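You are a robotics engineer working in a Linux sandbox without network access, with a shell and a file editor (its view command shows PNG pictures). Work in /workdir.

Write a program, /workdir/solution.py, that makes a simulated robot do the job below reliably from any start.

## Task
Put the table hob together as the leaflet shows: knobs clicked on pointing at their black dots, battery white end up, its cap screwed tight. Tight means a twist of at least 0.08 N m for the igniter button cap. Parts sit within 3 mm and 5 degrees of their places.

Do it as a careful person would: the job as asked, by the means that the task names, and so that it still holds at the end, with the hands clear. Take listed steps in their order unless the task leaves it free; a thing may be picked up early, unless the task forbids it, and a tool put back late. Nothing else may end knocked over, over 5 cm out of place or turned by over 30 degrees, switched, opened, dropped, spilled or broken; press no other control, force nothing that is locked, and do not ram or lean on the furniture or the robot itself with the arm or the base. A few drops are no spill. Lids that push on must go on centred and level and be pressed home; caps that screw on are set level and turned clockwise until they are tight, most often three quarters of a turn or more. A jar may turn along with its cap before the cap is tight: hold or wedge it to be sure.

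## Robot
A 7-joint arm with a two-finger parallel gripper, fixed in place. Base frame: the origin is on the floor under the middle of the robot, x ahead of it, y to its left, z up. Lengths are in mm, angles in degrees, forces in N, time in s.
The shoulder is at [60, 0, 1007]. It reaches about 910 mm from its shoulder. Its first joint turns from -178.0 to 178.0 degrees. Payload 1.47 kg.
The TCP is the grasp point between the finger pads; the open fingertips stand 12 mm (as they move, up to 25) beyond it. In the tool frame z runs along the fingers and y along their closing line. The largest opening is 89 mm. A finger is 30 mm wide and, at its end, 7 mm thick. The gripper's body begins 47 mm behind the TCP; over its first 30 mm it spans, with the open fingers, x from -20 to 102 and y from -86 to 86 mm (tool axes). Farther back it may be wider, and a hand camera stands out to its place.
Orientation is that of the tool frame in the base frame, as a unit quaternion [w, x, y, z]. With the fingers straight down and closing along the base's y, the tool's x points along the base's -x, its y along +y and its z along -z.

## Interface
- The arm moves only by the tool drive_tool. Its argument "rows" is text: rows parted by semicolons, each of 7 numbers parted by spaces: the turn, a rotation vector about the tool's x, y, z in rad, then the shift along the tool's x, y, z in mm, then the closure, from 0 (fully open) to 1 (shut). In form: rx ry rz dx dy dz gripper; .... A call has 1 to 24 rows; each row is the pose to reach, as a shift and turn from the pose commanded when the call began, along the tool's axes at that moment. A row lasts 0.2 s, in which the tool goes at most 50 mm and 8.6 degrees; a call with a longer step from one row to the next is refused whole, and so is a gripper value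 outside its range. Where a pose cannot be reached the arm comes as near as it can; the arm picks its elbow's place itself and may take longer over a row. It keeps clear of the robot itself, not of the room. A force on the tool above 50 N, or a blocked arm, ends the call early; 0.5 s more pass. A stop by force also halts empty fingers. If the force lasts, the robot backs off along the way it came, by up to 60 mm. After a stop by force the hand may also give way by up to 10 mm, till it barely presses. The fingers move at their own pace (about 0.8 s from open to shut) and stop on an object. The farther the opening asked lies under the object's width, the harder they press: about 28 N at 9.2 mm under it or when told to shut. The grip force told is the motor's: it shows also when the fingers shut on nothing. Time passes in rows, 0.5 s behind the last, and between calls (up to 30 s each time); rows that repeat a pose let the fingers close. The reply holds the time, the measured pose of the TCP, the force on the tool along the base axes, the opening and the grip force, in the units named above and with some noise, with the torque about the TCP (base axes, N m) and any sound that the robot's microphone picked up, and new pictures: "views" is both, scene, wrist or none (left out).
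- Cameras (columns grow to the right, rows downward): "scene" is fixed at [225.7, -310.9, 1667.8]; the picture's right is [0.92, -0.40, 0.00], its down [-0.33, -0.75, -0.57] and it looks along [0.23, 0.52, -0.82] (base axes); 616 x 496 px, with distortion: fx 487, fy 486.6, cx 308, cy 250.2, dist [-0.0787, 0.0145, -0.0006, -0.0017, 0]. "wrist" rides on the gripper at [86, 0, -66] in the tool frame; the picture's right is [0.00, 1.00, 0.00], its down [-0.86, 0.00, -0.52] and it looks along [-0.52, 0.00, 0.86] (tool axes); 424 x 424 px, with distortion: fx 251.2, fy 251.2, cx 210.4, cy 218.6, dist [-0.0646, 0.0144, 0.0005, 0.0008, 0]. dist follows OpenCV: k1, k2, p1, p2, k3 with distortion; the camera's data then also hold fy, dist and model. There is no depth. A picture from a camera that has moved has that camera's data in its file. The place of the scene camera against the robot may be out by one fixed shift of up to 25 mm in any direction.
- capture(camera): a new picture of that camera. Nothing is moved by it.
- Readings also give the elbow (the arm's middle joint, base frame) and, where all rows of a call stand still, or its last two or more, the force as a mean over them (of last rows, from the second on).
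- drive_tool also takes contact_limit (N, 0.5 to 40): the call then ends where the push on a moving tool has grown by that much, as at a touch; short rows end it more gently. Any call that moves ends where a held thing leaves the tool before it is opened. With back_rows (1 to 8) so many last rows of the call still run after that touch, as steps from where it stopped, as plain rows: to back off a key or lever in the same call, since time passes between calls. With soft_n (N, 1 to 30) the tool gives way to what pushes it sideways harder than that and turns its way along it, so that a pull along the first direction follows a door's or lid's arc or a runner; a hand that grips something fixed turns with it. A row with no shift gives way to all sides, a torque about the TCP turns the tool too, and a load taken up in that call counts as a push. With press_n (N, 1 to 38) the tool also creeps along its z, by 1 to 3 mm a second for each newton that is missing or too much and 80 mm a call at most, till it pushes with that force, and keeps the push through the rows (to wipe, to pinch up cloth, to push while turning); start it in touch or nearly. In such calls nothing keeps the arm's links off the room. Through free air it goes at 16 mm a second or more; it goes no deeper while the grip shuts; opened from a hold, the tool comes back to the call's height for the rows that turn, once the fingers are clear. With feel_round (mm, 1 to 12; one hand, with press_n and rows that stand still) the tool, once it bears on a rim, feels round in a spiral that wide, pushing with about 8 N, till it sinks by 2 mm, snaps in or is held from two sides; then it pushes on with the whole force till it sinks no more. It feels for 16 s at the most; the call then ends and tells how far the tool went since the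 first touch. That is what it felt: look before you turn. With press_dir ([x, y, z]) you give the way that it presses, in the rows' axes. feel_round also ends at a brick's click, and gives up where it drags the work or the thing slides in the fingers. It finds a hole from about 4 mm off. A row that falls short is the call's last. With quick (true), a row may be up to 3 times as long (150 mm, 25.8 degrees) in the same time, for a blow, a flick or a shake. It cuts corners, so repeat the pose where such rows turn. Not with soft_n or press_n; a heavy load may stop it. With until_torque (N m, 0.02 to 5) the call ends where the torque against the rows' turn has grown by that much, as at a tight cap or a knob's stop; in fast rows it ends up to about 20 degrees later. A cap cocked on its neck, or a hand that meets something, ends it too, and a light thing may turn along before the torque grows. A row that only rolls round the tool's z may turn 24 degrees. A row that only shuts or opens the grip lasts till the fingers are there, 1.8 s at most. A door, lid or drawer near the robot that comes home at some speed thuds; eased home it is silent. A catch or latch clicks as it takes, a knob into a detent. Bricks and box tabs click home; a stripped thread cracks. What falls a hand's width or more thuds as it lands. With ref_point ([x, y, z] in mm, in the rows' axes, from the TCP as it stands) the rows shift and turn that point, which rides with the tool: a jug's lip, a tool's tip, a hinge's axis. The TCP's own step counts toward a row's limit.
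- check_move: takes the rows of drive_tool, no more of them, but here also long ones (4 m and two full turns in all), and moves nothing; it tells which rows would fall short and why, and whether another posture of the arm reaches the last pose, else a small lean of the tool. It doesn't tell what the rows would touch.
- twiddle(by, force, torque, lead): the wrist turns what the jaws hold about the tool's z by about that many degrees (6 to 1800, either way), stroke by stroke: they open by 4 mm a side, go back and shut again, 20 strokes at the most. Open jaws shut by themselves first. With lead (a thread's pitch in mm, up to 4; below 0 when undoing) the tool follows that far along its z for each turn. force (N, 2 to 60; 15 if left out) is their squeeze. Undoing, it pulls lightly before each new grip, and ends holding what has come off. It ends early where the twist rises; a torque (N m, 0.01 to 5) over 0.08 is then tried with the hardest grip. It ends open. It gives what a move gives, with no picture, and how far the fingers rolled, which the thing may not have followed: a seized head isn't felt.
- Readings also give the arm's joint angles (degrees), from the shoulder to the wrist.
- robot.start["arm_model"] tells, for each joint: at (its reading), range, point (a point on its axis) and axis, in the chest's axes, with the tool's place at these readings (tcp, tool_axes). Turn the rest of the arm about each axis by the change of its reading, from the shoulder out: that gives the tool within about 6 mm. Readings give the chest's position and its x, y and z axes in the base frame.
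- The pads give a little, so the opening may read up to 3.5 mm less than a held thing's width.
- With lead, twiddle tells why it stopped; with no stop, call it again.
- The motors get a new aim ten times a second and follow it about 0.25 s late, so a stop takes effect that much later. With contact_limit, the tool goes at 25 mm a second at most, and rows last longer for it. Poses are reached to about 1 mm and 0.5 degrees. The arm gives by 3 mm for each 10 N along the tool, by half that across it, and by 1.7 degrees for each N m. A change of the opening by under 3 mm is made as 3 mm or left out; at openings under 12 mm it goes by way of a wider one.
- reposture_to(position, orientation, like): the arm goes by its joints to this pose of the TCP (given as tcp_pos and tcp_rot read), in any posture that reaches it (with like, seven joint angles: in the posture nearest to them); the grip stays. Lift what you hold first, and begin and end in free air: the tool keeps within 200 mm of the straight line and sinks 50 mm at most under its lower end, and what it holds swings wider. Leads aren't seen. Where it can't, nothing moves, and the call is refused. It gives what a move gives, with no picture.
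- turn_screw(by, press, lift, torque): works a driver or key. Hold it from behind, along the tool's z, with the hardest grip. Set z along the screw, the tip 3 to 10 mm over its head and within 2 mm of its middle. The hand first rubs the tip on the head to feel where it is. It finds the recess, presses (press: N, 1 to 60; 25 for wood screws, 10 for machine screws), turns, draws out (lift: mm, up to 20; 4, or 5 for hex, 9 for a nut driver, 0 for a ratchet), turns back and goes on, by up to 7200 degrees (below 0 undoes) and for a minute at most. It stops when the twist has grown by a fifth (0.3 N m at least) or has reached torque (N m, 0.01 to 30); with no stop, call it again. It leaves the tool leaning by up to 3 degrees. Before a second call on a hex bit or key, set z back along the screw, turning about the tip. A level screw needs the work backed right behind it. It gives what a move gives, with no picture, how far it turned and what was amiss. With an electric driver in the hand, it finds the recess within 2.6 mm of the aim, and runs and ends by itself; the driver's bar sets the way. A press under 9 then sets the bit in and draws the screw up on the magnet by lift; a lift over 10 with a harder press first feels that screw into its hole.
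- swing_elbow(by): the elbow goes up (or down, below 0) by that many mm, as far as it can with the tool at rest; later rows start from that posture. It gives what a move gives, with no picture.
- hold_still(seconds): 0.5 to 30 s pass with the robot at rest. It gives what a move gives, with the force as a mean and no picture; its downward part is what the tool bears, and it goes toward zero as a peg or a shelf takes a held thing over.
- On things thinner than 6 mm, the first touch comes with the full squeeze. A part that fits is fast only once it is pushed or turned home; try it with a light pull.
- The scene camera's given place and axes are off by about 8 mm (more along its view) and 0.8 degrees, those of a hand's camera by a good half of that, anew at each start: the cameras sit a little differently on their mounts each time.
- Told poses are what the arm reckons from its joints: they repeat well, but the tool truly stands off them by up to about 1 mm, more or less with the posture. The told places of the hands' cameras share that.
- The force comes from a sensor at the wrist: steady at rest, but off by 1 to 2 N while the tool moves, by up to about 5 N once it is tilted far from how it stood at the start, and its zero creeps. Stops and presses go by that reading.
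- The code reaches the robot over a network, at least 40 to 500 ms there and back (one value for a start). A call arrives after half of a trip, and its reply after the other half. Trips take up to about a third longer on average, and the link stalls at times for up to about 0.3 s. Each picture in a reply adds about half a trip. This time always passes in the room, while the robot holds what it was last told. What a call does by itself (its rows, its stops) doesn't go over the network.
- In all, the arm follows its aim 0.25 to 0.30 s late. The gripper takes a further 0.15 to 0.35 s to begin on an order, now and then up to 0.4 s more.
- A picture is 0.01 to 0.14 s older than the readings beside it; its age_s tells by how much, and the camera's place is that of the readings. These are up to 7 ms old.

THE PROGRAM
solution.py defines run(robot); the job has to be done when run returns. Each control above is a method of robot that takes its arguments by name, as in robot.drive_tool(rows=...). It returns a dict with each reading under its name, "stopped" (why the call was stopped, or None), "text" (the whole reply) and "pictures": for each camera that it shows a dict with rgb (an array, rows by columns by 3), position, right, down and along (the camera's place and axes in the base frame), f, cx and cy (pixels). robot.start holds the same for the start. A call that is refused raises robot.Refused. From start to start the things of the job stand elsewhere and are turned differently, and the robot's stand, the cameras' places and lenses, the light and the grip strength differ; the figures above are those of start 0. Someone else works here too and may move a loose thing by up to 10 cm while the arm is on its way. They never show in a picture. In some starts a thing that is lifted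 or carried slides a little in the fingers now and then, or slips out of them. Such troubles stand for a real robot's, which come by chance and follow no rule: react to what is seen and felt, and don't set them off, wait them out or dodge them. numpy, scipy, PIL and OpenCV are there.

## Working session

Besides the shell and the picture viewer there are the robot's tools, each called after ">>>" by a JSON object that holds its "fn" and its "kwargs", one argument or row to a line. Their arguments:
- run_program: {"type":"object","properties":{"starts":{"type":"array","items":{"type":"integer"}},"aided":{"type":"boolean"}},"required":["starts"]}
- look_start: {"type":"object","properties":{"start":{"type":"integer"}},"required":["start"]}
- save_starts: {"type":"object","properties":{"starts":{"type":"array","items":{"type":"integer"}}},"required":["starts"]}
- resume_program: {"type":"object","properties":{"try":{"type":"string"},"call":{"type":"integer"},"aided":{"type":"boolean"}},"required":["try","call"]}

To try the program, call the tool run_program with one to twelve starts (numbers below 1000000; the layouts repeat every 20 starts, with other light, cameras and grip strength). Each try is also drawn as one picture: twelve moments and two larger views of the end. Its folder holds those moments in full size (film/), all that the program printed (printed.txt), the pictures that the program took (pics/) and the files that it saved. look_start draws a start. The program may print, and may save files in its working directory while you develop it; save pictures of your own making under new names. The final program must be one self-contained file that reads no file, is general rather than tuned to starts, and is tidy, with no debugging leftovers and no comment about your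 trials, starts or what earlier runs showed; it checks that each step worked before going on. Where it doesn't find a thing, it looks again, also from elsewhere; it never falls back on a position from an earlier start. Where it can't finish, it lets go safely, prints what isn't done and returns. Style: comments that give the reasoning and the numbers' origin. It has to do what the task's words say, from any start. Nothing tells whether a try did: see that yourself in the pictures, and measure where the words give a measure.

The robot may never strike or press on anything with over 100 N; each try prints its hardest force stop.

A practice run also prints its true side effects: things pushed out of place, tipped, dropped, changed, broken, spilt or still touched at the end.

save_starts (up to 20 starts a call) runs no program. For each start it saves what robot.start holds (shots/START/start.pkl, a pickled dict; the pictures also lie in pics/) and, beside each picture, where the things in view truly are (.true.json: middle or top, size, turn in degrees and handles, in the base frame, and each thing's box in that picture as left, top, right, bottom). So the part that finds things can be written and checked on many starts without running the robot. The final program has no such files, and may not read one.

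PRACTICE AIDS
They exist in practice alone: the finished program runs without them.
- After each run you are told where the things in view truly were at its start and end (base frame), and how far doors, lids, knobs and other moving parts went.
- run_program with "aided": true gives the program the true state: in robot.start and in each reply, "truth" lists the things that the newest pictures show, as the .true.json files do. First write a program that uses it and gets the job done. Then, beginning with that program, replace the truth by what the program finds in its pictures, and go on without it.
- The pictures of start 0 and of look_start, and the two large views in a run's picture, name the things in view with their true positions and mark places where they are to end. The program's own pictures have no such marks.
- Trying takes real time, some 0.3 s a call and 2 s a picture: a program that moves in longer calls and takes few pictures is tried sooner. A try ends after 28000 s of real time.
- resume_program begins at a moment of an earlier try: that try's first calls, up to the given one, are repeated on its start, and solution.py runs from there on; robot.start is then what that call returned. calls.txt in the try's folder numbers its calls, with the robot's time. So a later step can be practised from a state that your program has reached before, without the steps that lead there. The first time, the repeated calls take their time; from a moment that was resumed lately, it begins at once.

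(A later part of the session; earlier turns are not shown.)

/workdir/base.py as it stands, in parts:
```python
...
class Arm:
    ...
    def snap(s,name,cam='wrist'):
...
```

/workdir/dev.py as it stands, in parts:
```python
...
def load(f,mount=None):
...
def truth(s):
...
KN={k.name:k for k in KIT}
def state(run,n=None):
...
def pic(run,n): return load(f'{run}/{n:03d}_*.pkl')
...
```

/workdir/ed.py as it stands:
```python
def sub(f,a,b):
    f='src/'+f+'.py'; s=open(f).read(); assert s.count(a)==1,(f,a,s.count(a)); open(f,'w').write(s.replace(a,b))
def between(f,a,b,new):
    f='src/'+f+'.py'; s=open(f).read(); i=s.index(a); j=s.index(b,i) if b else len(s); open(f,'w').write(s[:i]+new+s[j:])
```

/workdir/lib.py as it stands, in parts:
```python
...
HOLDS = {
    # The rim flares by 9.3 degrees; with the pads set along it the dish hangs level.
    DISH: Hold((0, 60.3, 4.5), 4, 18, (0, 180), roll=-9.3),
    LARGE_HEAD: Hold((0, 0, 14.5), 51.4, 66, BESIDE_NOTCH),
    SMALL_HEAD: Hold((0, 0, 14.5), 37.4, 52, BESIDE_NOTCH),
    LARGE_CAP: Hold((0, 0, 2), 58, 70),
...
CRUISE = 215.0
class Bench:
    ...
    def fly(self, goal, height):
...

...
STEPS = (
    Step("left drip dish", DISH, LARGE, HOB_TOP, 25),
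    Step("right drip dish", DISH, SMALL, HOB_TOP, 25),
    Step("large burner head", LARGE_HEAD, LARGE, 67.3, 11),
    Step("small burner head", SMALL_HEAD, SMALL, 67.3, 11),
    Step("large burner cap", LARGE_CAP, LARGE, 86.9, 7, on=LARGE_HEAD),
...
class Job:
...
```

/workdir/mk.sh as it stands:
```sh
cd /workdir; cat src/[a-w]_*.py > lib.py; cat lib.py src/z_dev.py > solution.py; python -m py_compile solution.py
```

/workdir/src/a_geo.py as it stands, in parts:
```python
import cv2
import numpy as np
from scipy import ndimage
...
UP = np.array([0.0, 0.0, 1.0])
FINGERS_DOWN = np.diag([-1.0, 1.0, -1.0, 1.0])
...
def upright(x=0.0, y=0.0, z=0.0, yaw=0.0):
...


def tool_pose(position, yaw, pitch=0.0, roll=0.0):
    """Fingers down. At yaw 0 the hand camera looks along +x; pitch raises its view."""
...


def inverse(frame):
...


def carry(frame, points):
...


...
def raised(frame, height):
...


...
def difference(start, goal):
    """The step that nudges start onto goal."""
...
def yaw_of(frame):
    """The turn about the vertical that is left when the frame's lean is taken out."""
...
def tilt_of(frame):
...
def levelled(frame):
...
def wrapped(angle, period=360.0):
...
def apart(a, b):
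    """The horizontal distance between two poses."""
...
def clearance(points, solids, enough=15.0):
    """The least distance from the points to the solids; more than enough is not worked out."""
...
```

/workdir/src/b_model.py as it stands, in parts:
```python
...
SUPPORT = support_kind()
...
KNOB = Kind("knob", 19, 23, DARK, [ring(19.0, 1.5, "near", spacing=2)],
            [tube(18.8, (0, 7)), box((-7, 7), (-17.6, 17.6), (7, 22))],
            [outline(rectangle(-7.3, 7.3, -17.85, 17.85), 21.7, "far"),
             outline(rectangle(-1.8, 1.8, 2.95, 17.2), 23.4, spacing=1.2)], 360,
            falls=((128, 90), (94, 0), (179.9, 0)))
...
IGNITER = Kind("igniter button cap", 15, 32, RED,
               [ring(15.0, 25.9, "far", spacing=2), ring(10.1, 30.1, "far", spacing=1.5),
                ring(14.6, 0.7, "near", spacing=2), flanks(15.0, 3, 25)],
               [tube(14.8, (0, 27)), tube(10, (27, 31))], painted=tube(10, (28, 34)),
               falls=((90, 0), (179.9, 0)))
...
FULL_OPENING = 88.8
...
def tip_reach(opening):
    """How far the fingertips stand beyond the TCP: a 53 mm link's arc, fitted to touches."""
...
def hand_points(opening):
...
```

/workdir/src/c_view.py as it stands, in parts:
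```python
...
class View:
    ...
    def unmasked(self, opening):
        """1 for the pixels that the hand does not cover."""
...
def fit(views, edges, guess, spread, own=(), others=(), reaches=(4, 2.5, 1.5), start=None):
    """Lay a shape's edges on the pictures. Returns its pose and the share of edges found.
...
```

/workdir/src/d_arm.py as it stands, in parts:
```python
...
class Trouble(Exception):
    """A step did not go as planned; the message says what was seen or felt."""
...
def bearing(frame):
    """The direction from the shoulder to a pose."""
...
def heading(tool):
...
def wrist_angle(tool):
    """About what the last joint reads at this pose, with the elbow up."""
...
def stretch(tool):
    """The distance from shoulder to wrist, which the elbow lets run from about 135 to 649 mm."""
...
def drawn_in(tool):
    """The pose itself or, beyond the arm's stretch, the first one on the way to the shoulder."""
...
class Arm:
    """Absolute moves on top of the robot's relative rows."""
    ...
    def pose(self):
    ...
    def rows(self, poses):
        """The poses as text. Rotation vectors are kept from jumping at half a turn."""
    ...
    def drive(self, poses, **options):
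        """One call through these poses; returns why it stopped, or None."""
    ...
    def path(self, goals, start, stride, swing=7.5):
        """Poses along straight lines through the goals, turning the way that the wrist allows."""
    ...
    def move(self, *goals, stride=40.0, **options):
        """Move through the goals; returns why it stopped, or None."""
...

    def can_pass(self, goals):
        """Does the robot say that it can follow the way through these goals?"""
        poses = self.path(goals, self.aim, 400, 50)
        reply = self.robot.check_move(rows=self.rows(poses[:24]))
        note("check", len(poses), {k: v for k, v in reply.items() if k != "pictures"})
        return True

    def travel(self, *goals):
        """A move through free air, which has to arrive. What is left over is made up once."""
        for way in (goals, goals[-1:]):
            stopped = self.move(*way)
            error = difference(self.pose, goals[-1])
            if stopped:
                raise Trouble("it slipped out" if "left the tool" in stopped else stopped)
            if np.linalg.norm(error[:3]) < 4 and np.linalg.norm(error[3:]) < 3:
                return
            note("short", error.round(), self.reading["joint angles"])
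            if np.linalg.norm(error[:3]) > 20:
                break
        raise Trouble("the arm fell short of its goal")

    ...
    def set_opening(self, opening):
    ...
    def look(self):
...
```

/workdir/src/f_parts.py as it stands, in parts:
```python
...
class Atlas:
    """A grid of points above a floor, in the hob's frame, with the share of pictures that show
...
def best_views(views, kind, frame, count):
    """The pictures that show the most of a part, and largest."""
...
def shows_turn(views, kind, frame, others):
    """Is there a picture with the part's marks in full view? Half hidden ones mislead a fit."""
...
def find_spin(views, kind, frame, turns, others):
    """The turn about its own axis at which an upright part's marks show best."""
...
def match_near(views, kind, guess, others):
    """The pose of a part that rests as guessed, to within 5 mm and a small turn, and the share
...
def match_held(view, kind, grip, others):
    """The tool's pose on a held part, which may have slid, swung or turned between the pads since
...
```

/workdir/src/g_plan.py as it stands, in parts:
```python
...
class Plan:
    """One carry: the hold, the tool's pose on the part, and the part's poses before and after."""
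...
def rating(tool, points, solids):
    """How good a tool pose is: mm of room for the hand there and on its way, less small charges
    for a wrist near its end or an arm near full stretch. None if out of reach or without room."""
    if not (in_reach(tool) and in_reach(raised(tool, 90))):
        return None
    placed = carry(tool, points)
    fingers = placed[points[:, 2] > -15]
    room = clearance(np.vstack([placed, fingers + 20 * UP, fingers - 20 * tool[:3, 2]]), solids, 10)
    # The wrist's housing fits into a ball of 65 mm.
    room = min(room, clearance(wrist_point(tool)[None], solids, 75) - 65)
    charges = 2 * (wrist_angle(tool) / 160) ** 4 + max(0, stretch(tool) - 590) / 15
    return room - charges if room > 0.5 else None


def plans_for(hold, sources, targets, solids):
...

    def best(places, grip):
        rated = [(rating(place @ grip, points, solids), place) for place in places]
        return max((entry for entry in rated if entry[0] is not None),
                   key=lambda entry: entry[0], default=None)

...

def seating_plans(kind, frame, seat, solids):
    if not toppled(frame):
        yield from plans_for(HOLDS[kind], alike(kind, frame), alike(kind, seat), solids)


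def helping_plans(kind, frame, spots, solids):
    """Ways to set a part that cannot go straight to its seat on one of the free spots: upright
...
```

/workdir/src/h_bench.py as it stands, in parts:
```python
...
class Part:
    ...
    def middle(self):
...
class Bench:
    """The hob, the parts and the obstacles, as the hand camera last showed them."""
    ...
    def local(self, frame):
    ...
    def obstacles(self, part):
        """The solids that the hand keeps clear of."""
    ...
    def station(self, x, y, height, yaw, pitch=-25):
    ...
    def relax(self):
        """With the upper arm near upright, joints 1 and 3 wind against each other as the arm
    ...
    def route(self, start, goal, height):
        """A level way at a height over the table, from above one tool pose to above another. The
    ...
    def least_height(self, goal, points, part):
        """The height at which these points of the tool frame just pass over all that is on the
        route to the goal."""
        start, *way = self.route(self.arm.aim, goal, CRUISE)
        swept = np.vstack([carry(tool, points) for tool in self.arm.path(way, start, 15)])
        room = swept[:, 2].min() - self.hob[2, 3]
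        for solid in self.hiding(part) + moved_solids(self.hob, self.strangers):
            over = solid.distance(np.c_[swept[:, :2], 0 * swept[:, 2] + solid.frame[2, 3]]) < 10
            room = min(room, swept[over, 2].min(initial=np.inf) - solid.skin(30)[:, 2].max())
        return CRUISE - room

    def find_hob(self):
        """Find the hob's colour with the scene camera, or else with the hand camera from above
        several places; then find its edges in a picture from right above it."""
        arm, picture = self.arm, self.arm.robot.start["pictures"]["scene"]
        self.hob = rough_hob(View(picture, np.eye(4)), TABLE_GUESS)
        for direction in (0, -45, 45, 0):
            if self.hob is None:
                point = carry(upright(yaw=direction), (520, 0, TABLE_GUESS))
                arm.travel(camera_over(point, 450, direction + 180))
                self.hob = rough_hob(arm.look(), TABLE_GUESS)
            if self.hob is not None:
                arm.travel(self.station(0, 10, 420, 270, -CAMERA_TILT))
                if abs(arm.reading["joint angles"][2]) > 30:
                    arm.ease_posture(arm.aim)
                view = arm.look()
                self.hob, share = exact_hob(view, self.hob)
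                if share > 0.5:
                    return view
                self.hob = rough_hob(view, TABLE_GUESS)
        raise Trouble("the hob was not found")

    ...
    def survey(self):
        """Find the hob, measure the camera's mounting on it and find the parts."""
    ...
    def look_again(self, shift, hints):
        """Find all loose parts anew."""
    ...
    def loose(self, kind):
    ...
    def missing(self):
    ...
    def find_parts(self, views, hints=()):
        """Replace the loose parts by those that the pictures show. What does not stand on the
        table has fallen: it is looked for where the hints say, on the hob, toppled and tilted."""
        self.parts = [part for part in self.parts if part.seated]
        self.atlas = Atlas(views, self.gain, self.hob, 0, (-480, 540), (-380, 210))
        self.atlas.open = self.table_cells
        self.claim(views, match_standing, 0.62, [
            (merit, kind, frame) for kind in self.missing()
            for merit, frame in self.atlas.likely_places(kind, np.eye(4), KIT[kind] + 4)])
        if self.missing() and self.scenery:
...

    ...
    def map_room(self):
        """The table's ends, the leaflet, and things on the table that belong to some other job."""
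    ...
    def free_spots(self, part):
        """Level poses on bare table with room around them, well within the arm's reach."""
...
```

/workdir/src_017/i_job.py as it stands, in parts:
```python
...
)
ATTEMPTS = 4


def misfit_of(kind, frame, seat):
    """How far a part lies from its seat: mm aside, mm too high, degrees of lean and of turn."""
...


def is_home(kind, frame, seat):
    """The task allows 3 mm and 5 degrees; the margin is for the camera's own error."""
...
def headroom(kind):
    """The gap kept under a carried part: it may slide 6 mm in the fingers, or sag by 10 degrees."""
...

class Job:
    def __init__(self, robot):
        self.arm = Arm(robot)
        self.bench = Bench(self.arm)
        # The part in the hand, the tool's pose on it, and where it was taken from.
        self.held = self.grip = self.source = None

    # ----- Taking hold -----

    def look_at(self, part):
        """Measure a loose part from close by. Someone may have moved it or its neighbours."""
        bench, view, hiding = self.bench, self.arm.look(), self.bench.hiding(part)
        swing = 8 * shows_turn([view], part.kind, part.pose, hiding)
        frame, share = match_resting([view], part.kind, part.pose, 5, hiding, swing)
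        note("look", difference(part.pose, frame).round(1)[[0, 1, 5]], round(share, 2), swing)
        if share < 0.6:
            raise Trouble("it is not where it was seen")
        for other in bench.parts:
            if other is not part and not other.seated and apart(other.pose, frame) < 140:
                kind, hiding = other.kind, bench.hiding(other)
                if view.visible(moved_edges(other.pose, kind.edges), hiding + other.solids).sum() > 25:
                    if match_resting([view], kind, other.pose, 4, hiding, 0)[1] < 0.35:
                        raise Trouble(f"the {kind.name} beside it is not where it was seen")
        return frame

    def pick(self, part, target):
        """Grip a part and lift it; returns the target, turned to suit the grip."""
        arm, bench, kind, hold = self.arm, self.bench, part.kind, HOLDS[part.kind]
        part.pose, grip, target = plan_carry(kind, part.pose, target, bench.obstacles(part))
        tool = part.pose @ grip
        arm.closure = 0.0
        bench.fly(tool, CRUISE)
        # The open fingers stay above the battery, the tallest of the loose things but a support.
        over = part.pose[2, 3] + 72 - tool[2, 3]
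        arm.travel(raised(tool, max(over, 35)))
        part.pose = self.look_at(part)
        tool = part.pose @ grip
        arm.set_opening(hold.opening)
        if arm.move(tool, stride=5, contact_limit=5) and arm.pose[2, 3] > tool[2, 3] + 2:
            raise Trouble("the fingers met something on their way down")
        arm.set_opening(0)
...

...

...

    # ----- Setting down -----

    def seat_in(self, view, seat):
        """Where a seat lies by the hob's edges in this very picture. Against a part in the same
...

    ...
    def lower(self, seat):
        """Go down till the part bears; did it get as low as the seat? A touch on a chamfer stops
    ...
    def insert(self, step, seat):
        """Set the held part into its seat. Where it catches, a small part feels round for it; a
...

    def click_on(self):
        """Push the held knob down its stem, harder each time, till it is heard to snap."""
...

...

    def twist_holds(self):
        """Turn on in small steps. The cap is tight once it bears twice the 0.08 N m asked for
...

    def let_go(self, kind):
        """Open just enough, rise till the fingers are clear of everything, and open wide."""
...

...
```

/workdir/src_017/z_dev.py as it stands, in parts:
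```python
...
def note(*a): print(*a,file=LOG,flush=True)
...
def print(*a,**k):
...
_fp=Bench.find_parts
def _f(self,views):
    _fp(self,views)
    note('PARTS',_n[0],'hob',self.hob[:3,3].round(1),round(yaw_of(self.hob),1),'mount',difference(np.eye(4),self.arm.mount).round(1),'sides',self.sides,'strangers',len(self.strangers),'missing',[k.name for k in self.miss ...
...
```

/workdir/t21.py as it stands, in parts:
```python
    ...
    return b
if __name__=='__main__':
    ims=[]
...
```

```bash
cd /workdir; python - <<'E'
exec(open('ed.py').read())
between('d_arm','    def can_pass(self, goals):','    def travel(','''    def can_pass(self, goals):
        """Does the robot say that it can follow the way through these goals?"""
        try:
            reply = self.robot.check_move(rows=self.rows(self.path(goals, self.aim, 400, 50)[:24]))
        except self.robot.Refused:
            return False
        if "fall short" in reply["text"]: note("check", reply["text"][:150])
        return "fall short" not in reply["text"]

''')
sub('g_plan','''    placed = carry(tool, points)
    fingers = placed[points[:, 2] > -15]
    room = clearance(np.vstack([placed, fingers + 20 * UP, fingers - 20 * tool[:3, 2]]), solids, 10)
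''','''    placed = carry(tool, points)
    room = clearance(np.vstack([placed, placed[points[:, 2] > -15] + 20 * UP]), solids, 10)
''')
sub('h_bench','''        room = swept[:, 2].min() - self.hob[2, 3]
''','''        # Loose parts may have been moved, so one is reckoned with anywhere on the table.
        room = swept[:, 2].min() - self.hob[2, 3] - SUPPORT.height
''')
sub('h_bench','''    def find_hob(self):''','''    def stand_off(self, tool, least, opening):
        """The nearest pose, least mm or more above this one, at which the hand has room to open
        wide for a picture, and how wide. Beside a wall that may be no more than it is now."""
        solids = self.obstacles(None)
        for wide in (FULL_OPENING, (FULL_OPENING + opening) / 2):
            points = carry(tool, hand_points(wide))
            for height in least + np.arange(0, 90, 10):
                if clearance(points + height * UP, solids) > 6:
                    return raised(tool, height), wide
        return raised(tool, least), opening

    def find_hob(self):''')
between('i_job','ATTEMPTS = 4','def misfit_of','''# A slip, a part that has to be stood up again and one that someone moves each take an attempt.
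ATTEMPTS = 10


''')
between('i_job','class Job:','    # ----- Setting down','''class Job:
    def __init__(self, robot):
        self.arm = Arm(robot)
        self.bench = Bench(self.arm)
        # The part in the hand, the plan that it was taken by, and the tool's pose on it.
        self.held = self.plan = self.grip = None
        self.done = {}

    # ----- Taking hold -----

    def choose(self, plans_of, parts):
        """The first part with a plan that the arm can follow from here, and that plan."""
        bench = self.bench
        for part in parts:
            for plan in islice(plans_of(part, bench.obstacles(part)), 12):
                start, end = plan.source @ plan.grip, plan.target @ plan.grip
                if self.arm.can_pass([*bench.route(self.arm.aim, start, CRUISE), start,
                                      *bench.route(start, end, CRUISE), end]):
                    note("plan", round(plan.merit, 1), [(round(wrist_angle(t)), round(tilt_of(t @ FINGERS_DOWN)), round(stretch(t))) for t in (start, end)], round(tilt_of(plan.source)), round(tilt_of(plan.target)))
                    return part, plan
        return None, None

    def pick(self, part, plan):
        """Measure a part from close by, since someone may have moved it, and grip it."""
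        arm, bench, hold = self.arm, self.bench, plan.hold
        tool, part.pose = plan.source @ plan.grip, plan.source
        # From 60 mm the part is large in the picture and lies near its middle.
        above, opening = bench.stand_off(tool, 60, hold.opening)
        arm.set_opening(opening)
        bench.fly(tool, max(CRUISE, above[2, 3] - bench.hob[2, 3]))
        arm.travel(above)
        frame, share = match_near([arm.look()], part.kind, part.pose, bench.hiding(part))
        note("look", difference(part.pose, frame).round(1)[[0, 1, 5]], round(share, 2), round(above[2, 3] - tool[2, 3]), round(opening))
        if share < 0.5:
            raise Trouble("it is not where it was seen")
        part.pose = plan.source = frame
        tool = frame @ plan.grip
        arm.set_opening(hold.opening)
        arm.travel(raised(tool, above[2, 3] - tool[2, 3]))
        if arm.move(tool, stride=5, contact_limit=5) and arm.pose[2, 3] > tool[2, 3] + 2:
            raise Trouble("the fingers met something on their way down")
        arm.set_opening(0)
        note("gripped", arm.opening, round(wrapped(heading(arm.pose) - yaw_of(part.pose))), round(tilt_of(arm.pose @ FINGERS_DOWN)))
        self.plan = plan
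        if not self.has_grip() or arm.opening > hold.width + 4:
            raise Trouble(f"the fingers closed to {arm.opening:.0f} mm, not on the part")
        self.held, self.grip = part, inverse(part.pose) @ arm.pose

    def has_grip(self):
        """The pads give, so the opening reads up to 3.5 mm less than a part's width."""
        return self.arm.opening > max(self.plan.hold.width - 4, 1)

    def check_grip(self):
        """Measure how the held part sits in the fingers now; returns the picture."""
        part, view = self.held, self.arm.look()
        if not self.has_grip():
            raise Trouble("it slipped out of the fingers")
        grip, share = match_held(view, part.kind, self.grip, self.bench.hiding(part))
        note("held", difference(view.tool @ inverse(self.grip), view.tool @ inverse(grip)).round(1), round(share, 2))
        if share > 0.5:
            self.grip = grip
        part.pose = self.arm.pose @ inverse(self.grip)
        return view

    def carry_over(self, target):
        """Take the held part over the target, no higher than it has to go."""
        bench, kind, tool = self.bench, self.held.kind, target @ self.grip
        points = np.vstack([carry(inverse(self.grip), kind.skin),
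                            hand_points(self.arm.opening)[::3]])
        height = bench.least_height(tool, points, self.held)
        note("carry", round(height))
        bench.fly(tool, height + headroom(kind))

''')
between('i_job','    def click_on(self):','    def twist_holds','''    def set_down(self, target):
        """Carry the held part to a place outside the seats and let it go there."""
        self.carry_over(target)
        self.arm.travel(raised(target @ self.grip, 15))
        self.lower(target)
        self.let_go()

    def click_on(self):
        """Push the held knob down its stem, harder each time, till it is heard to snap."""
        for force in (22, 30, 38, None):
            if "snap" in self.arm.heard or "click" in self.arm.heard:
                return
            if force:
                self.arm.move(raised(self.arm.aim, -22), stride=2.5, contact_limit=force)
                note("push", force, self.arm.reading["ft_force"])
        raise Trouble("it does not click on")

    def screw_tight(self, cap, seat):
        """Screw the cap down in strokes of three quarters of a turn, with a light push.

        The thread's pitch is 2 mm and it runs for three turns. Asked for 6 mm under the cap's
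        width, the fingers slip at about 0.35 N m, so they cannot strip it.
        """
        arm, foot = self.arm, levelled(cap.pose)
        for _ in range(9):
            arm.set_opening(HOLDS[IGNITER].opening)
            self.held = None
            start = tool_pose(carry(foot, (0, 0, 13 + tip_reach(30))), bearing(foot) + 180 + 135)
            arm.travel(raised(start, arm.aim[2, 3] - start[2, 3]), start)
            arm.set_opening(24)
            start = arm.aim
            stopped = arm.drive([start @ upright(yaw=11.25 * k) for k in range(1, 25)],
                                press_n=5, until_torque=0.15)
            stroke = (heading(start) - heading(arm.pose) + 10) % 360 - 10
            foot[2, 3] = max(foot[2, 3] - stroke / 180, seat[2, 3])
            note("stroke", round(stroke), round(arm.pose[2, 3] - start[2, 3], 1), arm.reading["wrist_torque"][2], arm.opening, bool(stopped))
            if stopped and self.twist_holds():
                return
        raise Trouble("it does not get tight")

''')
between('i_job','    def let_go(self, kind):',None,'''    def let_go(self):
        """Open just enough, rise till the fingers are clear of everything, and open wide."""
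        arm, bench = self.arm, self.bench
        if self.plan and arm.opening < self.plan.hold.opening:
            arm.set_opening(self.plan.hold.opening)
        self.held = None
        least = max(bench.hob[2, 3] + 165 - arm.aim[2, 3], 0)
        above, opening = bench.stand_off(arm.aim, least, arm.opening)
        arm.travel(drawn_in(above))
        arm.set_opening(opening)

    # ----- Checking -----

    def sits_in(self, view, part, seat):
        """Does this picture show the part level in its seat?"""
        kind, hiding = part.kind, self.bench.hiding(part)
        seen = self.seat_in(view, seat)
        guess = upright(*part.pose[:2, 3], seat[2, 3], yaw_of(part.pose))
        turn = 3 * shows_turn([view], kind, guess, hiding)
        frame, share = fit([view], kind.edges, guess, (2, 2, 0.1, 0, 0, turn), kind.solids, hiding)
        note("confirm", np.round(misfit_of(kind, frame, seen), 1)[[0, 3]], round(share, 2), turn)
        if share < 0.55 or not is_home(kind, frame, seen):
            return False
        part.pose = seat @ inverse(seen) @ frame
        return True

    def seen_in(self, part, seat):
        """Look at a part from above, from several sides if need be; is it in its seat?"""
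        bench = self.bench
        for yaw in (290, 200):
            bench.fly(bench.station(*bench.local(seat)[:2, 3], 280, yaw, -15), CRUISE)
            if self.sits_in(self.arm.look(), part, seat):
                return True
        return False

    def review(self):
        """The steps whose parts are no longer seen in their places."""
        bench, views = self.bench, []
        for x, yaw in ((-70, 290), (80, 250)):
            bench.fly(bench.station(x, -60, 300, yaw, -15), CRUISE)
            views.append(self.arm.look())
        return [step for step, (part, seat) in self.done.items()
                if not any(self.sits_in(view, part, seat) for view in best_views(views, part.kind, seat, 2))
                and not self.seen_in(part, seat)]

    # ----- One step of the leaflet -----

    def seat_of(self, step):
        seat = self.bench.hob @ step.seat
        for part in self.bench.parts:
            if part.seated and part.kind is step.on and apart(part.pose, seat) < 5:
                # Half way there lies within both the play on that part and the task's 3 mm.
                seat[:2, 3] = (seat[:2, 3] + part.pose[:2, 3]) / 2
        return seat

    def attempt(self, step):
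        """Returns the part once it is in its seat, or None if it had to be laid better first."""
        arm, bench, kind, seat = self.arm, self.bench, step.kind, self.seat_of(step)
        parts = sorted(bench.loose(kind), key=lambda part: apart(part.pose, seat))
        if not parts:
            raise Trouble("it was not found")
        bench.relax()
        # An earlier attempt may have left it there. A cap may have caught its thread by now.
        if kind is IGNITER and is_home(kind, parts[0].pose, raised(seat, step.short)):
            bench.fly(tool_pose(seat[:3, 3], bearing(seat) + 180 + 135), CRUISE)
            return self.finish(step, parts[0], seat)
        if is_home(kind, parts[0].pose, seat) and self.seen_in(parts[0], seat):
            return parts[0]
        part, plan = self.choose(
            lambda part, solids: seating_plans(kind, part.pose, seat, solids), parts)
        if plan:
            self.pick(part, plan)
            self.carry_over(plan.target)
            arm.heard = ""
            self.insert(step, raised(plan.target, step.short))
            return self.finish(step, part, plan.target)
        part, plan = self.choose(
            lambda part, solids: helping_plans(kind, part.pose, bench.free_spots(part), solids), parts)
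        if not plan:
            raise Trouble("the hand cannot take it as it lies")
        self.pick(part, plan)
        self.set_down(plan.target)
        return None

    def finish(self, step, part, seat):
        """Make a part that was set into its seat fast, let it go and look at it."""
        if part.kind is KNOB:
            self.click_on()
        if part.kind is IGNITER:
            self.screw_tight(part, seat)
        part.pose = raised(part.pose, seat[2, 3] - part.pose[2, 3])
        self.let_go()
        if not (self.sits_in(self.arm.look(), part, seat) or self.seen_in(part, seat)):
            raise Trouble("it is not seen in its place")
        return part

    def get_clear(self):
        """After a trouble: put a held part back where it came from, and lift the open hand."""
        if self.held and self.has_grip():
            try:
                return self.set_down(self.plan.source)
            except Trouble as trouble:
                print(f"While putting it back: {trouble}")
        return self.let_go()

    def complete(self, step, fresh=True):
        """Try a step till it is done. Unless all is as last seen, it begins with a look round."""
        bench = self.bench
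        for attempt in range(ATTEMPTS):
            note("STEP", step.words, attempt, self.arm.reading["time_s"])
            try:
                if attempt or not fresh:
                    self.get_clear()
                    bench.look_again(-40 * (attempt % 3 == 2), [(step.kind, self.seat_of(step))])
                part = self.attempt(step)
                if part:
                    part.seated, self.done[step] = True, (part, self.seat_of(step))
                    return True
            except (Trouble, self.arm.robot.Refused) as trouble:
                print(f"{step.words}: {trouble}")
        self.get_clear()
        return False

    def assemble(self):
        self.bench.survey()
        if all(self.complete(step) for step in STEPS):
            note("STEP review 0 0")
            for step in self.review():
                self.done.pop(step)[0].seated = False
                # The other parts are covered or fast by now; a support can still be set right.
                if step.kind is SUPPORT:
                    self.complete(step, fresh=False)
        self.bench.fly(self.bench.station(0, -60, 330, 270, 0), CRUISE + 50)


def run(robot):
    job = Job(robot)
    try:
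        job.assemble()
    except (Trouble, robot.Refused) as trouble:
        print(f"Stopped: {trouble}")
    left = [step.words for step in STEPS if step not in job.done]
    print("Not done: " + ", ".join(left) if left else "The hob is together.")
''')
sub('a_geo','import cv2\n','from itertools import islice\n\nimport cv2\n')
sub('h_bench','''        self.parts = [part for part in self.parts if part.seated]
        self.atlas = Atlas(''','''        hints = [*hints, *((part.kind, part.pose) for part in self.parts if not part.seated)]
        self.parts = [part for part in self.parts if part.seated]
        self.atlas = Atlas(''')
sub('z_dev','''def _f(self,views):
    _fp(self,views)''','''def _f(self,views,hints=()):
    _fp(self,views,hints)''')
E
sh mk.sh; cat t14.py t22.py; cat runs/017_start7/log.txt | head -20
```

```text
exec(open('dev.py').read())
ims=[]
for run in sys.argv[1:]:
    views,hob=survey(run); T=truth(int(run.split('start')[1])); t0=time.time()
    gain=grey_gain(views[0],hob); at=Atlas(views,gain,hob,0,(-480,540),(-380,210)); print(run,'atlas',round(time.time()-t0,1))
    ims.append((np.dstack([at.shares[0,2]+at.shares[2,2],at.shares[0,2]*0.8+0.2*(at.count[2]<1.5),at.shares[0,2]+at.shares[1,2]])[::-1].clip(0,1)*255).astype(np.uint8))
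    hs=moved_solids(hob,HOB_SOLIDS[:1])
    for kind in NAMES.values():
        out=[]
        for m,f in at.likely_places(kind,np.eye(4),5):
            g,s=match_resting(best_views(views,kind,f,3),kind,f,4,hs)
            k,tf=min(T,key=lambda t:apart(t[1],g))
            tag=(f"OK{apart(tf,g):.1f}"+(f"/{wrapped(yaw_of(tf)-yaw_of(g),kind.period):.0f}" if kind.period else '')) if k is kind and apart(tf,g)<5 else (getattr(k,'name',k)[:1]+getattr(k,'name',k)[-4:] if apart(tf,g)<25 else '-')
            out.append(f"{m:.2f},{s:.2f} {tag}")
        print('  ',kind.name[:14].ljust(14),' | '.join(out))
    print(round(time.time()-t0,1))
sheet([cv2.resize(i,None,fx=2,fy=2) for i in ims],2)
exec(open('t21.py').read().split("if __name__")[0])
for run in sorted(glob.glob('runs/01[67]_*')):
    hob,m,g,parts=state(run); T=truth(int(run.split('start')[1])); o=[]
    for k,p,_ in parts:
        if k.period and k is not SUPPORT:
            kk,tf=min(T,key=lambda t:apart(t[1],p)); o.append(f"{k.name[:5]} {wrapped(yaw_of(p)-yaw_of(tf),k.period):.1f}")
    print(run[5:],sorted(o),end=' | ')
b=bench_of('runs/017_start7'); part=[p for p in b.parts if p.kind is SUPPORT and b.local(p.pose)[0,3]<0][0]; sol=b.obstacles(part); h=HOLDS[SUPPORT]; pts=hand_points(h.opening)
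print()
for lean in (0,10,20,30):
    for r,grip in h.grips(lean):
        o=[]
        for t in symmetries(SUPPORT):
            tool=part.pose@t@grip; o.append(f"{stretch(tool):.0f}/{stretch(raised(tool,90)):.0f}/{wrist_angle(tool):.0f}/{clearance(carry(tool,pts),sol,10):.0f}")
        print(lean,r,round(grip[0,2],2),o)
print(b.arm, pickle.load(open('shots/7/start.pkl','rb'))['arm_model'])
[1] PARTS 10 hob [555.4 149.6 739.5] -90.0 mount [ -2.8   1.2 -10.8   0.1   0.   -0. ] sides (np.float64(-387.0), np.float64(540.0)) strangers 5 missing []
    [('small b', 77, -191, 0, 0), ('large b', -22, -177, 0, 0), ('igniter', 132, -266, 0, 0), ('knob', -331, -214, 0, 0), ('knob', 217, -248, 0, 0), ('large b', -120, -230, 0, 0), ('drip di', 276, -128, 0, 0), ('small b', 158, -162, 0, 0), ('drip di', -272, -101, 0, 0), ('battery', 33, -267, 0, 0), ('pan sup', -302, 126, 0, 0), ('pan sup', 282, 58, 0, 0)]
STEP left drip dish 0 33.6
[11] look [-0.4 -0.9  0. ] 1.0 0
gripped 4.4 0 9
carry 116
[12] held [-0.2 -0.7 -0.2 -0.5 -0.1 -0. ] 0.91
hob [-0.5 -0. ] 1.0
lower 0.0 [0.3, 0.1, 0.3] True
[13] hob [-0.6 -0.1] 0.95
confirm [0.8 0. ] 0.81 0
STEP right drip dish 0 72.7
[14] look [-0.6  0.4  0. ] 0.9 0
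gripped 4.4 0 9
carry 116
[15] held [-0.6 -0.2  0.  -0.6 -0.1 -0. ] 0.89
hob [-0.4  0.4] 0.58
lower 0.0 [0.2, 0.3, -0.1] True
[16] hob [-0.4  0.2] 0.93
confirm [0.8 0. ] 0.66 0
```

```bash
cd /workdir; python - <<'E'
exec(open('ed.py').read())
sub('i_job','''        tool, part.pose = plan.source @ plan.grip, plan.source
''','''        self.plan, part.pose, tool = plan, plan.source, plan.source @ plan.grip
''')
sub('i_job','''        self.plan = plan
        if not self.has_grip()''','''        if not self.has_grip()''')
sub('i_job','''        frame, share = match_near([arm.look()], part.kind, part.pose, bench.hiding(part))
''','''        views, hiding = [arm.look()], bench.hiding(part)
        frame, share = match_near(views, part.kind, part.pose, hiding)
''')
sub('i_job','''        part.pose = plan.source = frame
''','''        if part.kind is KNOB and find_spin(views, KNOB, frame, (0, 180), hiding)[:3, 0] @ frame[:3, 0] < 0:
            raise Trouble("its stripe points the other way")
        part.pose = plan.source = frame
''')
sub('i_job','''        # An earlier attempt may have left it there. A cap may have caught its thread by now.
''','''        # An earlier attempt may have left it there. The igniter's cap may then have caught its
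        # thread and must not be pulled; a knob is put on anew, since only its click tells.
''')
sub('i_job','''        if is_home(kind, parts[0].pose, seat) and self.seen_in(parts[0], seat):''','''        if kind is not KNOB and is_home(kind, parts[0].pose, seat) and self.seen_in(parts[0], seat):''')
sub('i_job','''        if not (self.sits_in(self.arm.look(), part, seat) or self.seen_in(part, seat)):
            raise Trouble("it is not seen in its place")
        return part
''','''        # What has clicked on or got tight is not pulled off again; the last review judges it.
        if (self.sits_in(self.arm.look(), part, seat) or self.seen_in(part, seat)
                or part.kind in (KNOB, IGNITER)):
            return part
        raise Trouble("it is not seen in its place")
''')
E
sh mk.sh
cat > t24.py <<'E'
exec(open('dev.py').read())
LOGS=[]
def note(*a): LOGS.append(' '.join(map(str,a)))
def bench_from(run):
    hob,m,g,parts=state(run); b=Bench(None); b.hob,b.gain=hob,g
    vs=[pic(run,i) for i in range(1,11)]
    for v in vs: v.camera=v.told@m; v.mask=v.unmasked(88.8)
    b.find_parts(vs); b.map_room(); b.views=vs
    return b
if __name__=='__main__':
  for run in sorted(sum((glob.glob('runs/'+a+'*') for a in sys.argv[1:]),[])):
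    t0=time.time(); LOGS.clear(); b=bench_from(run); T=truth(int(run.split('start')[1])); o=[]
    for p in b.parts:
        k,tf=min(T,key=lambda t:apart(t[1],p.pose)); e=apart(tf,p.pose); a=wrapped(yaw_of(p.pose)-yaw_of(tf),k.period) if k is p.kind and k.period else 0
        if k is not p.kind or e>2 or abs(a)>2: o.append(f'{p.kind.name} {e:.1f} {a:.1f}')
    print(run[5:],round(time.time()-t0),[k.name for k in b.missing()],o,re.sub(r'np.float64| +',' ',LOGS[-1]) if (re:=__import__('re')) else '')
    pickle.dump((b.hob,b.sides,b.strangers,b.scenery,[(p.kind.name,p.pose) for p in b.parts]),open(f'v/bench{run.split("start")[1]}.pk','wb'))
E
python t24.py 016 017
```

```text
016_start2 7 [] [] ROOM ( (-387.0),  (540.0)) 6 [-192. 136. 2.] [231. 208. 2.] 1438
016_start3 6 [] [] ROOM ( (-387.0),  (540.0)) 4 [-276. 181. 2.] [150. 208. 2.] 1030
016_start5 6 [] [] ROOM ( (-387.0),  (540.0)) 3 [-252. 175. 2.] [171. 208. 2.] 1057
016_start6 6 [] [] ROOM ( (-387.0),  (540.0)) 6 [-339. 142. 2.] [108. 208. 2.] 1860
017_start10 7 [] [] ROOM ( (-387.0),  (540.0)) 5 [-246. 136. 2.] [180. 208. 2.] 2046
017_start11 7 [] [] ROOM ( (-387.0),  (540.0)) 3 [-294. 181. 2.] [132. 208. 2.] 1057
017_start12 6 [] [] ROOM ( (-387.0),  (540.0)) 3 [-267. 154. 2.] [162. 208. 2.] 1318
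017_start13 7 [] [] ROOM ( (-387.0),  (540.0)) 3 [-210. 184. 2.] [210. 208. 2.] 881
017_start14 7 [] [] ROOM ( (-387.0),  (540.0)) 5 [-162. 160. 2.] [258. 208. 2.] 1342
017_start15 7 [] [] ROOM ( (-387.0),  (540.0)) 4 [-246. 181. 2.] [177. 208. 2.] 1016
017_start18 7 [] [] ROOM ( (-387.0),  (540.0)) 8 [-294. 139. 2.] [141. 208. 2.] 1594
017_start7 7 [] [] ROOM ( (-387.0),  (540.0)) 5 [-129. 184. 2.] [291. 208. 2.] 919
017_start8 6 [] [] ROOM ( (-387.0),  (489.0)) 4 [-171. 175. 2.] [273. 208. 2.] 1192
017_start9 6 [] ['small burner cap 2.1 0.0', 'knob 2.9 -0.4', 'drip dish 2.3 0.0', 'drip dish 3.0 0.0', 'pan support 3.0 -0.3', 'pan support 2.2 0.1'] ROOM ( (-387.0),  (540.0)) 6 [-291. 163. 2.] [135. 208. 2.] 1264
```

```bash
cd /workdir; cat > t25.py <<'E'
exec(open('dev.py').read())
def note(*a): pass
def bench_pk(n):
    b=Bench(None); b.hob,b.sides,b.strangers,b.scenery,parts=pickle.load(open(f'v/bench{n}.pk','rb')); b.parts=[Part(KN[k],p) for k,p in parts]; return b
if __name__=='__main__':
  for n in sys.argv[1:]:
    b=bench_pk(n); t0=time.time(); o=[]
    for step in STEPS:
        seat=b.hob@step.seat; parts=sorted(b.loose(step.kind),key=lambda p:apart(p.pose,seat)); got=None
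        for i,part in enumerate(parts):
            plan=next(seating_plans(step.kind,part.pose,seat,b.obstacles(part)),None)
            if plan: got=part; break
        if not got: o.append(step.words+' NONE '+str(b.local(parts[0].pose)[:2,3].round())); got=parts[0]; got.pose=seat
        else:
            tool=plan.source@plan.grip; above,op=b.stand_off(tool,60,plan.hold.opening); lean=tilt_of(tool@FINGERS_DOWN)
            if plan.merit<3 or i or lean>10 or op<88 or above[2,3]-tool[2,3]>61: o.append(f"{step.words}{'*'*i} m{plan.merit:.1f} lean{lean:.0f} op{op:.0f} h{above[2,3]-tool[2,3]:.0f}")
            got.pose=plan.target
        got.seated=True
    print(n,round(time.time()-t0),o)
E
python t25.py 2 3 5 6 7 8 9 10 11 12 13 14 15 18
```

```text
2 1 ['left drip dish m1.6 lean9 op89 h60', 'right drip dish m1.6 lean9 op89 h60']
3 2 ['left drip dish m1.6 lean9 op89 h60', 'right drip dish m1.6 lean9 op89 h60']
5 2 ['left drip dish m1.6 lean9 op89 h60', 'right drip dish m1.6 lean9 op89 h60', 'left pan support m12.0 lean0 op56 h60']
6 2 ['left drip dish m1.6 lean9 op89 h60', 'right drip dish m1.6 lean9 op89 h60']
7 2 ['left drip dish m1.6 lean9 op89 h60', 'right drip dish m1.6 lean9 op89 h60', 'left pan support m7.5 lean10 op89 h60', 'right knob NONE [-331. -214.]']
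8 2 ['left drip dish m1.6 lean9 op89 h60', 'right drip dish m1.6 lean9 op89 h60']
9 1 ['left drip dish m1.6 lean9 op89 h60', 'right drip dish m1.6 lean9 op89 h60', 'right knob NONE [-340. -253.]']
10 2 ['left drip dish m1.6 lean9 op89 h60', 'right drip dish m1.6 lean9 op89 h60']
11 2 ['left drip dish m1.6 lean9 op89 h60', 'right drip dish m1.6 lean9 op89 h60', 'left pan support m12.0 lean0 op24 h60']
12 1 ['left drip dish m1.6 lean9 op89 h60', 'right drip dish m1.6 lean9 op89 h60']
13 2 ['left drip dish m1.6 lean9 op89 h60', 'right drip dish m1.6 lean9 op89 h60']
14 2 ['left drip dish m1.6 lean9 op89 h60', 'right drip dish m1.6 lean9 op89 h60']
15 2 ['left drip dish m1.6 lean9 op89 h60', 'right drip dish m1.6 lean9 op89 h60']
18 2 ['left drip dish m1.6 lean9 op89 h60', 'right drip dish m1.6 lean9 op89 h60']
```

```bash
cd /workdir; grep -n "def plan_carry" -A48 src_017/g_plan.py; grep -n "def obstacles" -A12 src_017/h_bench.py
```

```text
62:def plan_carry(kind, source, target, solids):
63-    """The best way to carry a part: its pose at the source, the tool's pose on it and its pose at
64-    the target. Both poses may come back turned by one of the part's symmetries."""
65-    hold, plans = HOLDS[kind], []
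66-    points = hand_points(hold.opening)
67-    for lean in (0, *hold.leans):
68-        for rank, grip in hold.grips(lean):
69-            ends = []
70-            for place in (source, target):
71-                rated = [(rating(place @ turn @ grip, points, solids), place @ turn)
72-                         for turn in symmetries(kind)]
73-                ends.append(max((entry for entry in rated if entry[0] is not None),
74-                                key=lambda entry: entry[0], default=None))
75-            if all(ends):
76-                rooms = [room for room, _ in ends]
77-                merit = min(rooms) + 0.1 * max(rooms) - lean / 4 - rank / 2
78-                plans.append((merit, ends[0][1], grip, ends[1][1]))
79-        if any(plan[0] > 2 - lean / 4 for plan in plans):
80-            break
81-    if not plans:
82-        raise Trouble("the hand cannot get at it")
83-    return max(plans, key=lambda plan: plan[0])[1:]
84-
45:    def obstacles(self, part):
46-        """The solids that the hand keeps clear of. A wall may stand at either end of the table."""
47-        walls = [box((side, side + np.sign(side) * 200), (-900, 900), (-100, 900))
48-                 for side in self.sides]
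49-        return self.hiding(part) + moved_solids(self.hob, [TABLE, LEAFLET, *walls, *self.strangers])
50-
51-    def station(self, x, y, height, yaw, pitch=-25):
52-        return drawn_in(camera_over(carry(self.hob, (x, y, 0)), height, yaw_of(self.hob) + yaw, pitch))
53-
54-    def relax(self):
55-        """With the upper arm near upright, joints 1 and 3 wind against each other as the arm
56-        moves. They are unwound over the middle of the table, where there is room to swing."""
57-        if abs(self.arm.reading["joint angles"][2]) > 50:
```

```bash
cd /workdir; python - <<'E'
exec(open('ed.py').read())
between('g_plan','    placed = carry(tool, points)\n','    # The wrist\'s housing','''    placed, is_finger = carry(tool, points), points[:, 2] > -15
    if clearance(placed, solids, 1) < 0.5:
        return None
    # The fingertips are meant to come close to the ground, so their last 8 mm do not count.
    placed[is_finger, 2] = np.maximum(placed[is_finger, 2], placed[is_finger, 2].min() + 8)
    room = clearance(np.vstack([placed, placed[is_finger] + 20 * UP]), solids, 10)
''')
between('g_plan','    def best(places, grip):','def seating_plans','''    def best(places, grip, count):
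        rated = [(rating(place @ grip, points, solids), place) for place in places]
        return sorted((entry for entry in rated if entry[0] is not None),
                      key=lambda entry: -entry[0])[:count]

    for lean in hold.leans:
        for rank, yaw in enumerate(hold.yaws):
            for grip in (hold.grip(yaw, pitch) for pitch in {lean, -lean}):
                starts = best(sources, grip, 4)
                for (a, source), (b, target) in product(starts, starts and best(targets, grip, 2)):
                    merit = min(a, b) + 0.1 * (a + b) - lean / 4 - rank / 2
                    waiting.append(Plan(merit, hold, grip, source, target))
        waiting.sort(key=lambda plan: -plan.merit)
        while waiting and waiting[0].merit > 3 - lean / 4:
            yield waiting.pop(0)
    yield from waiting


''')
sub('a_geo','import islice','import islice, product')
sub('i_job','''        self.done = {}
''','''        # The steps that are done, with part and seat; tool poses at which the fingers were blocked.
        self.done, self.blocked = {}, []
''')
sub('i_job','''            for plan in islice(plans_of(part, bench.obstacles(part)), 12):
                start, end = plan.source @ plan.grip, plan.target @ plan.grip
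''','''            for plan in islice(plans_of(part, bench.obstacles(part)), 40):
                start, end = plan.source @ plan.grip, plan.target @ plan.grip
                if any(np.abs(difference(start, tool)).max() < 7 for tool in self.blocked):
                    continue
''')
sub('i_job','''        if arm.move(tool, stride=5, contact_limit=5) and arm.pose[2, 3] > tool[2, 3] + 2:
''','''        if arm.move(tool, stride=5, contact_limit=5) and arm.pose[2, 3] > tool[2, 3] + 2:
            self.blocked.append(tool)
''')
E
sh mk.sh; python t25.py 2 3 5 6 7 8 9 10 11 12 13 14 15 18
```

```text
2 1 []
3 1 []
5 1 ['left pan support m12.0 lean0 op56 h60']
6 2 []
7 1 ['left pan support m7.5 lean10 op89 h60', 'right knob NONE [-331. -214.]']
8 1 []
9 1 ['right knob NONE [-340. -253.]']
10 1 []
11 1 ['left pan support m12.0 lean0 op24 h60']
12 1 []
13 1 []
14 1 []
15 1 []
18 1 []
```

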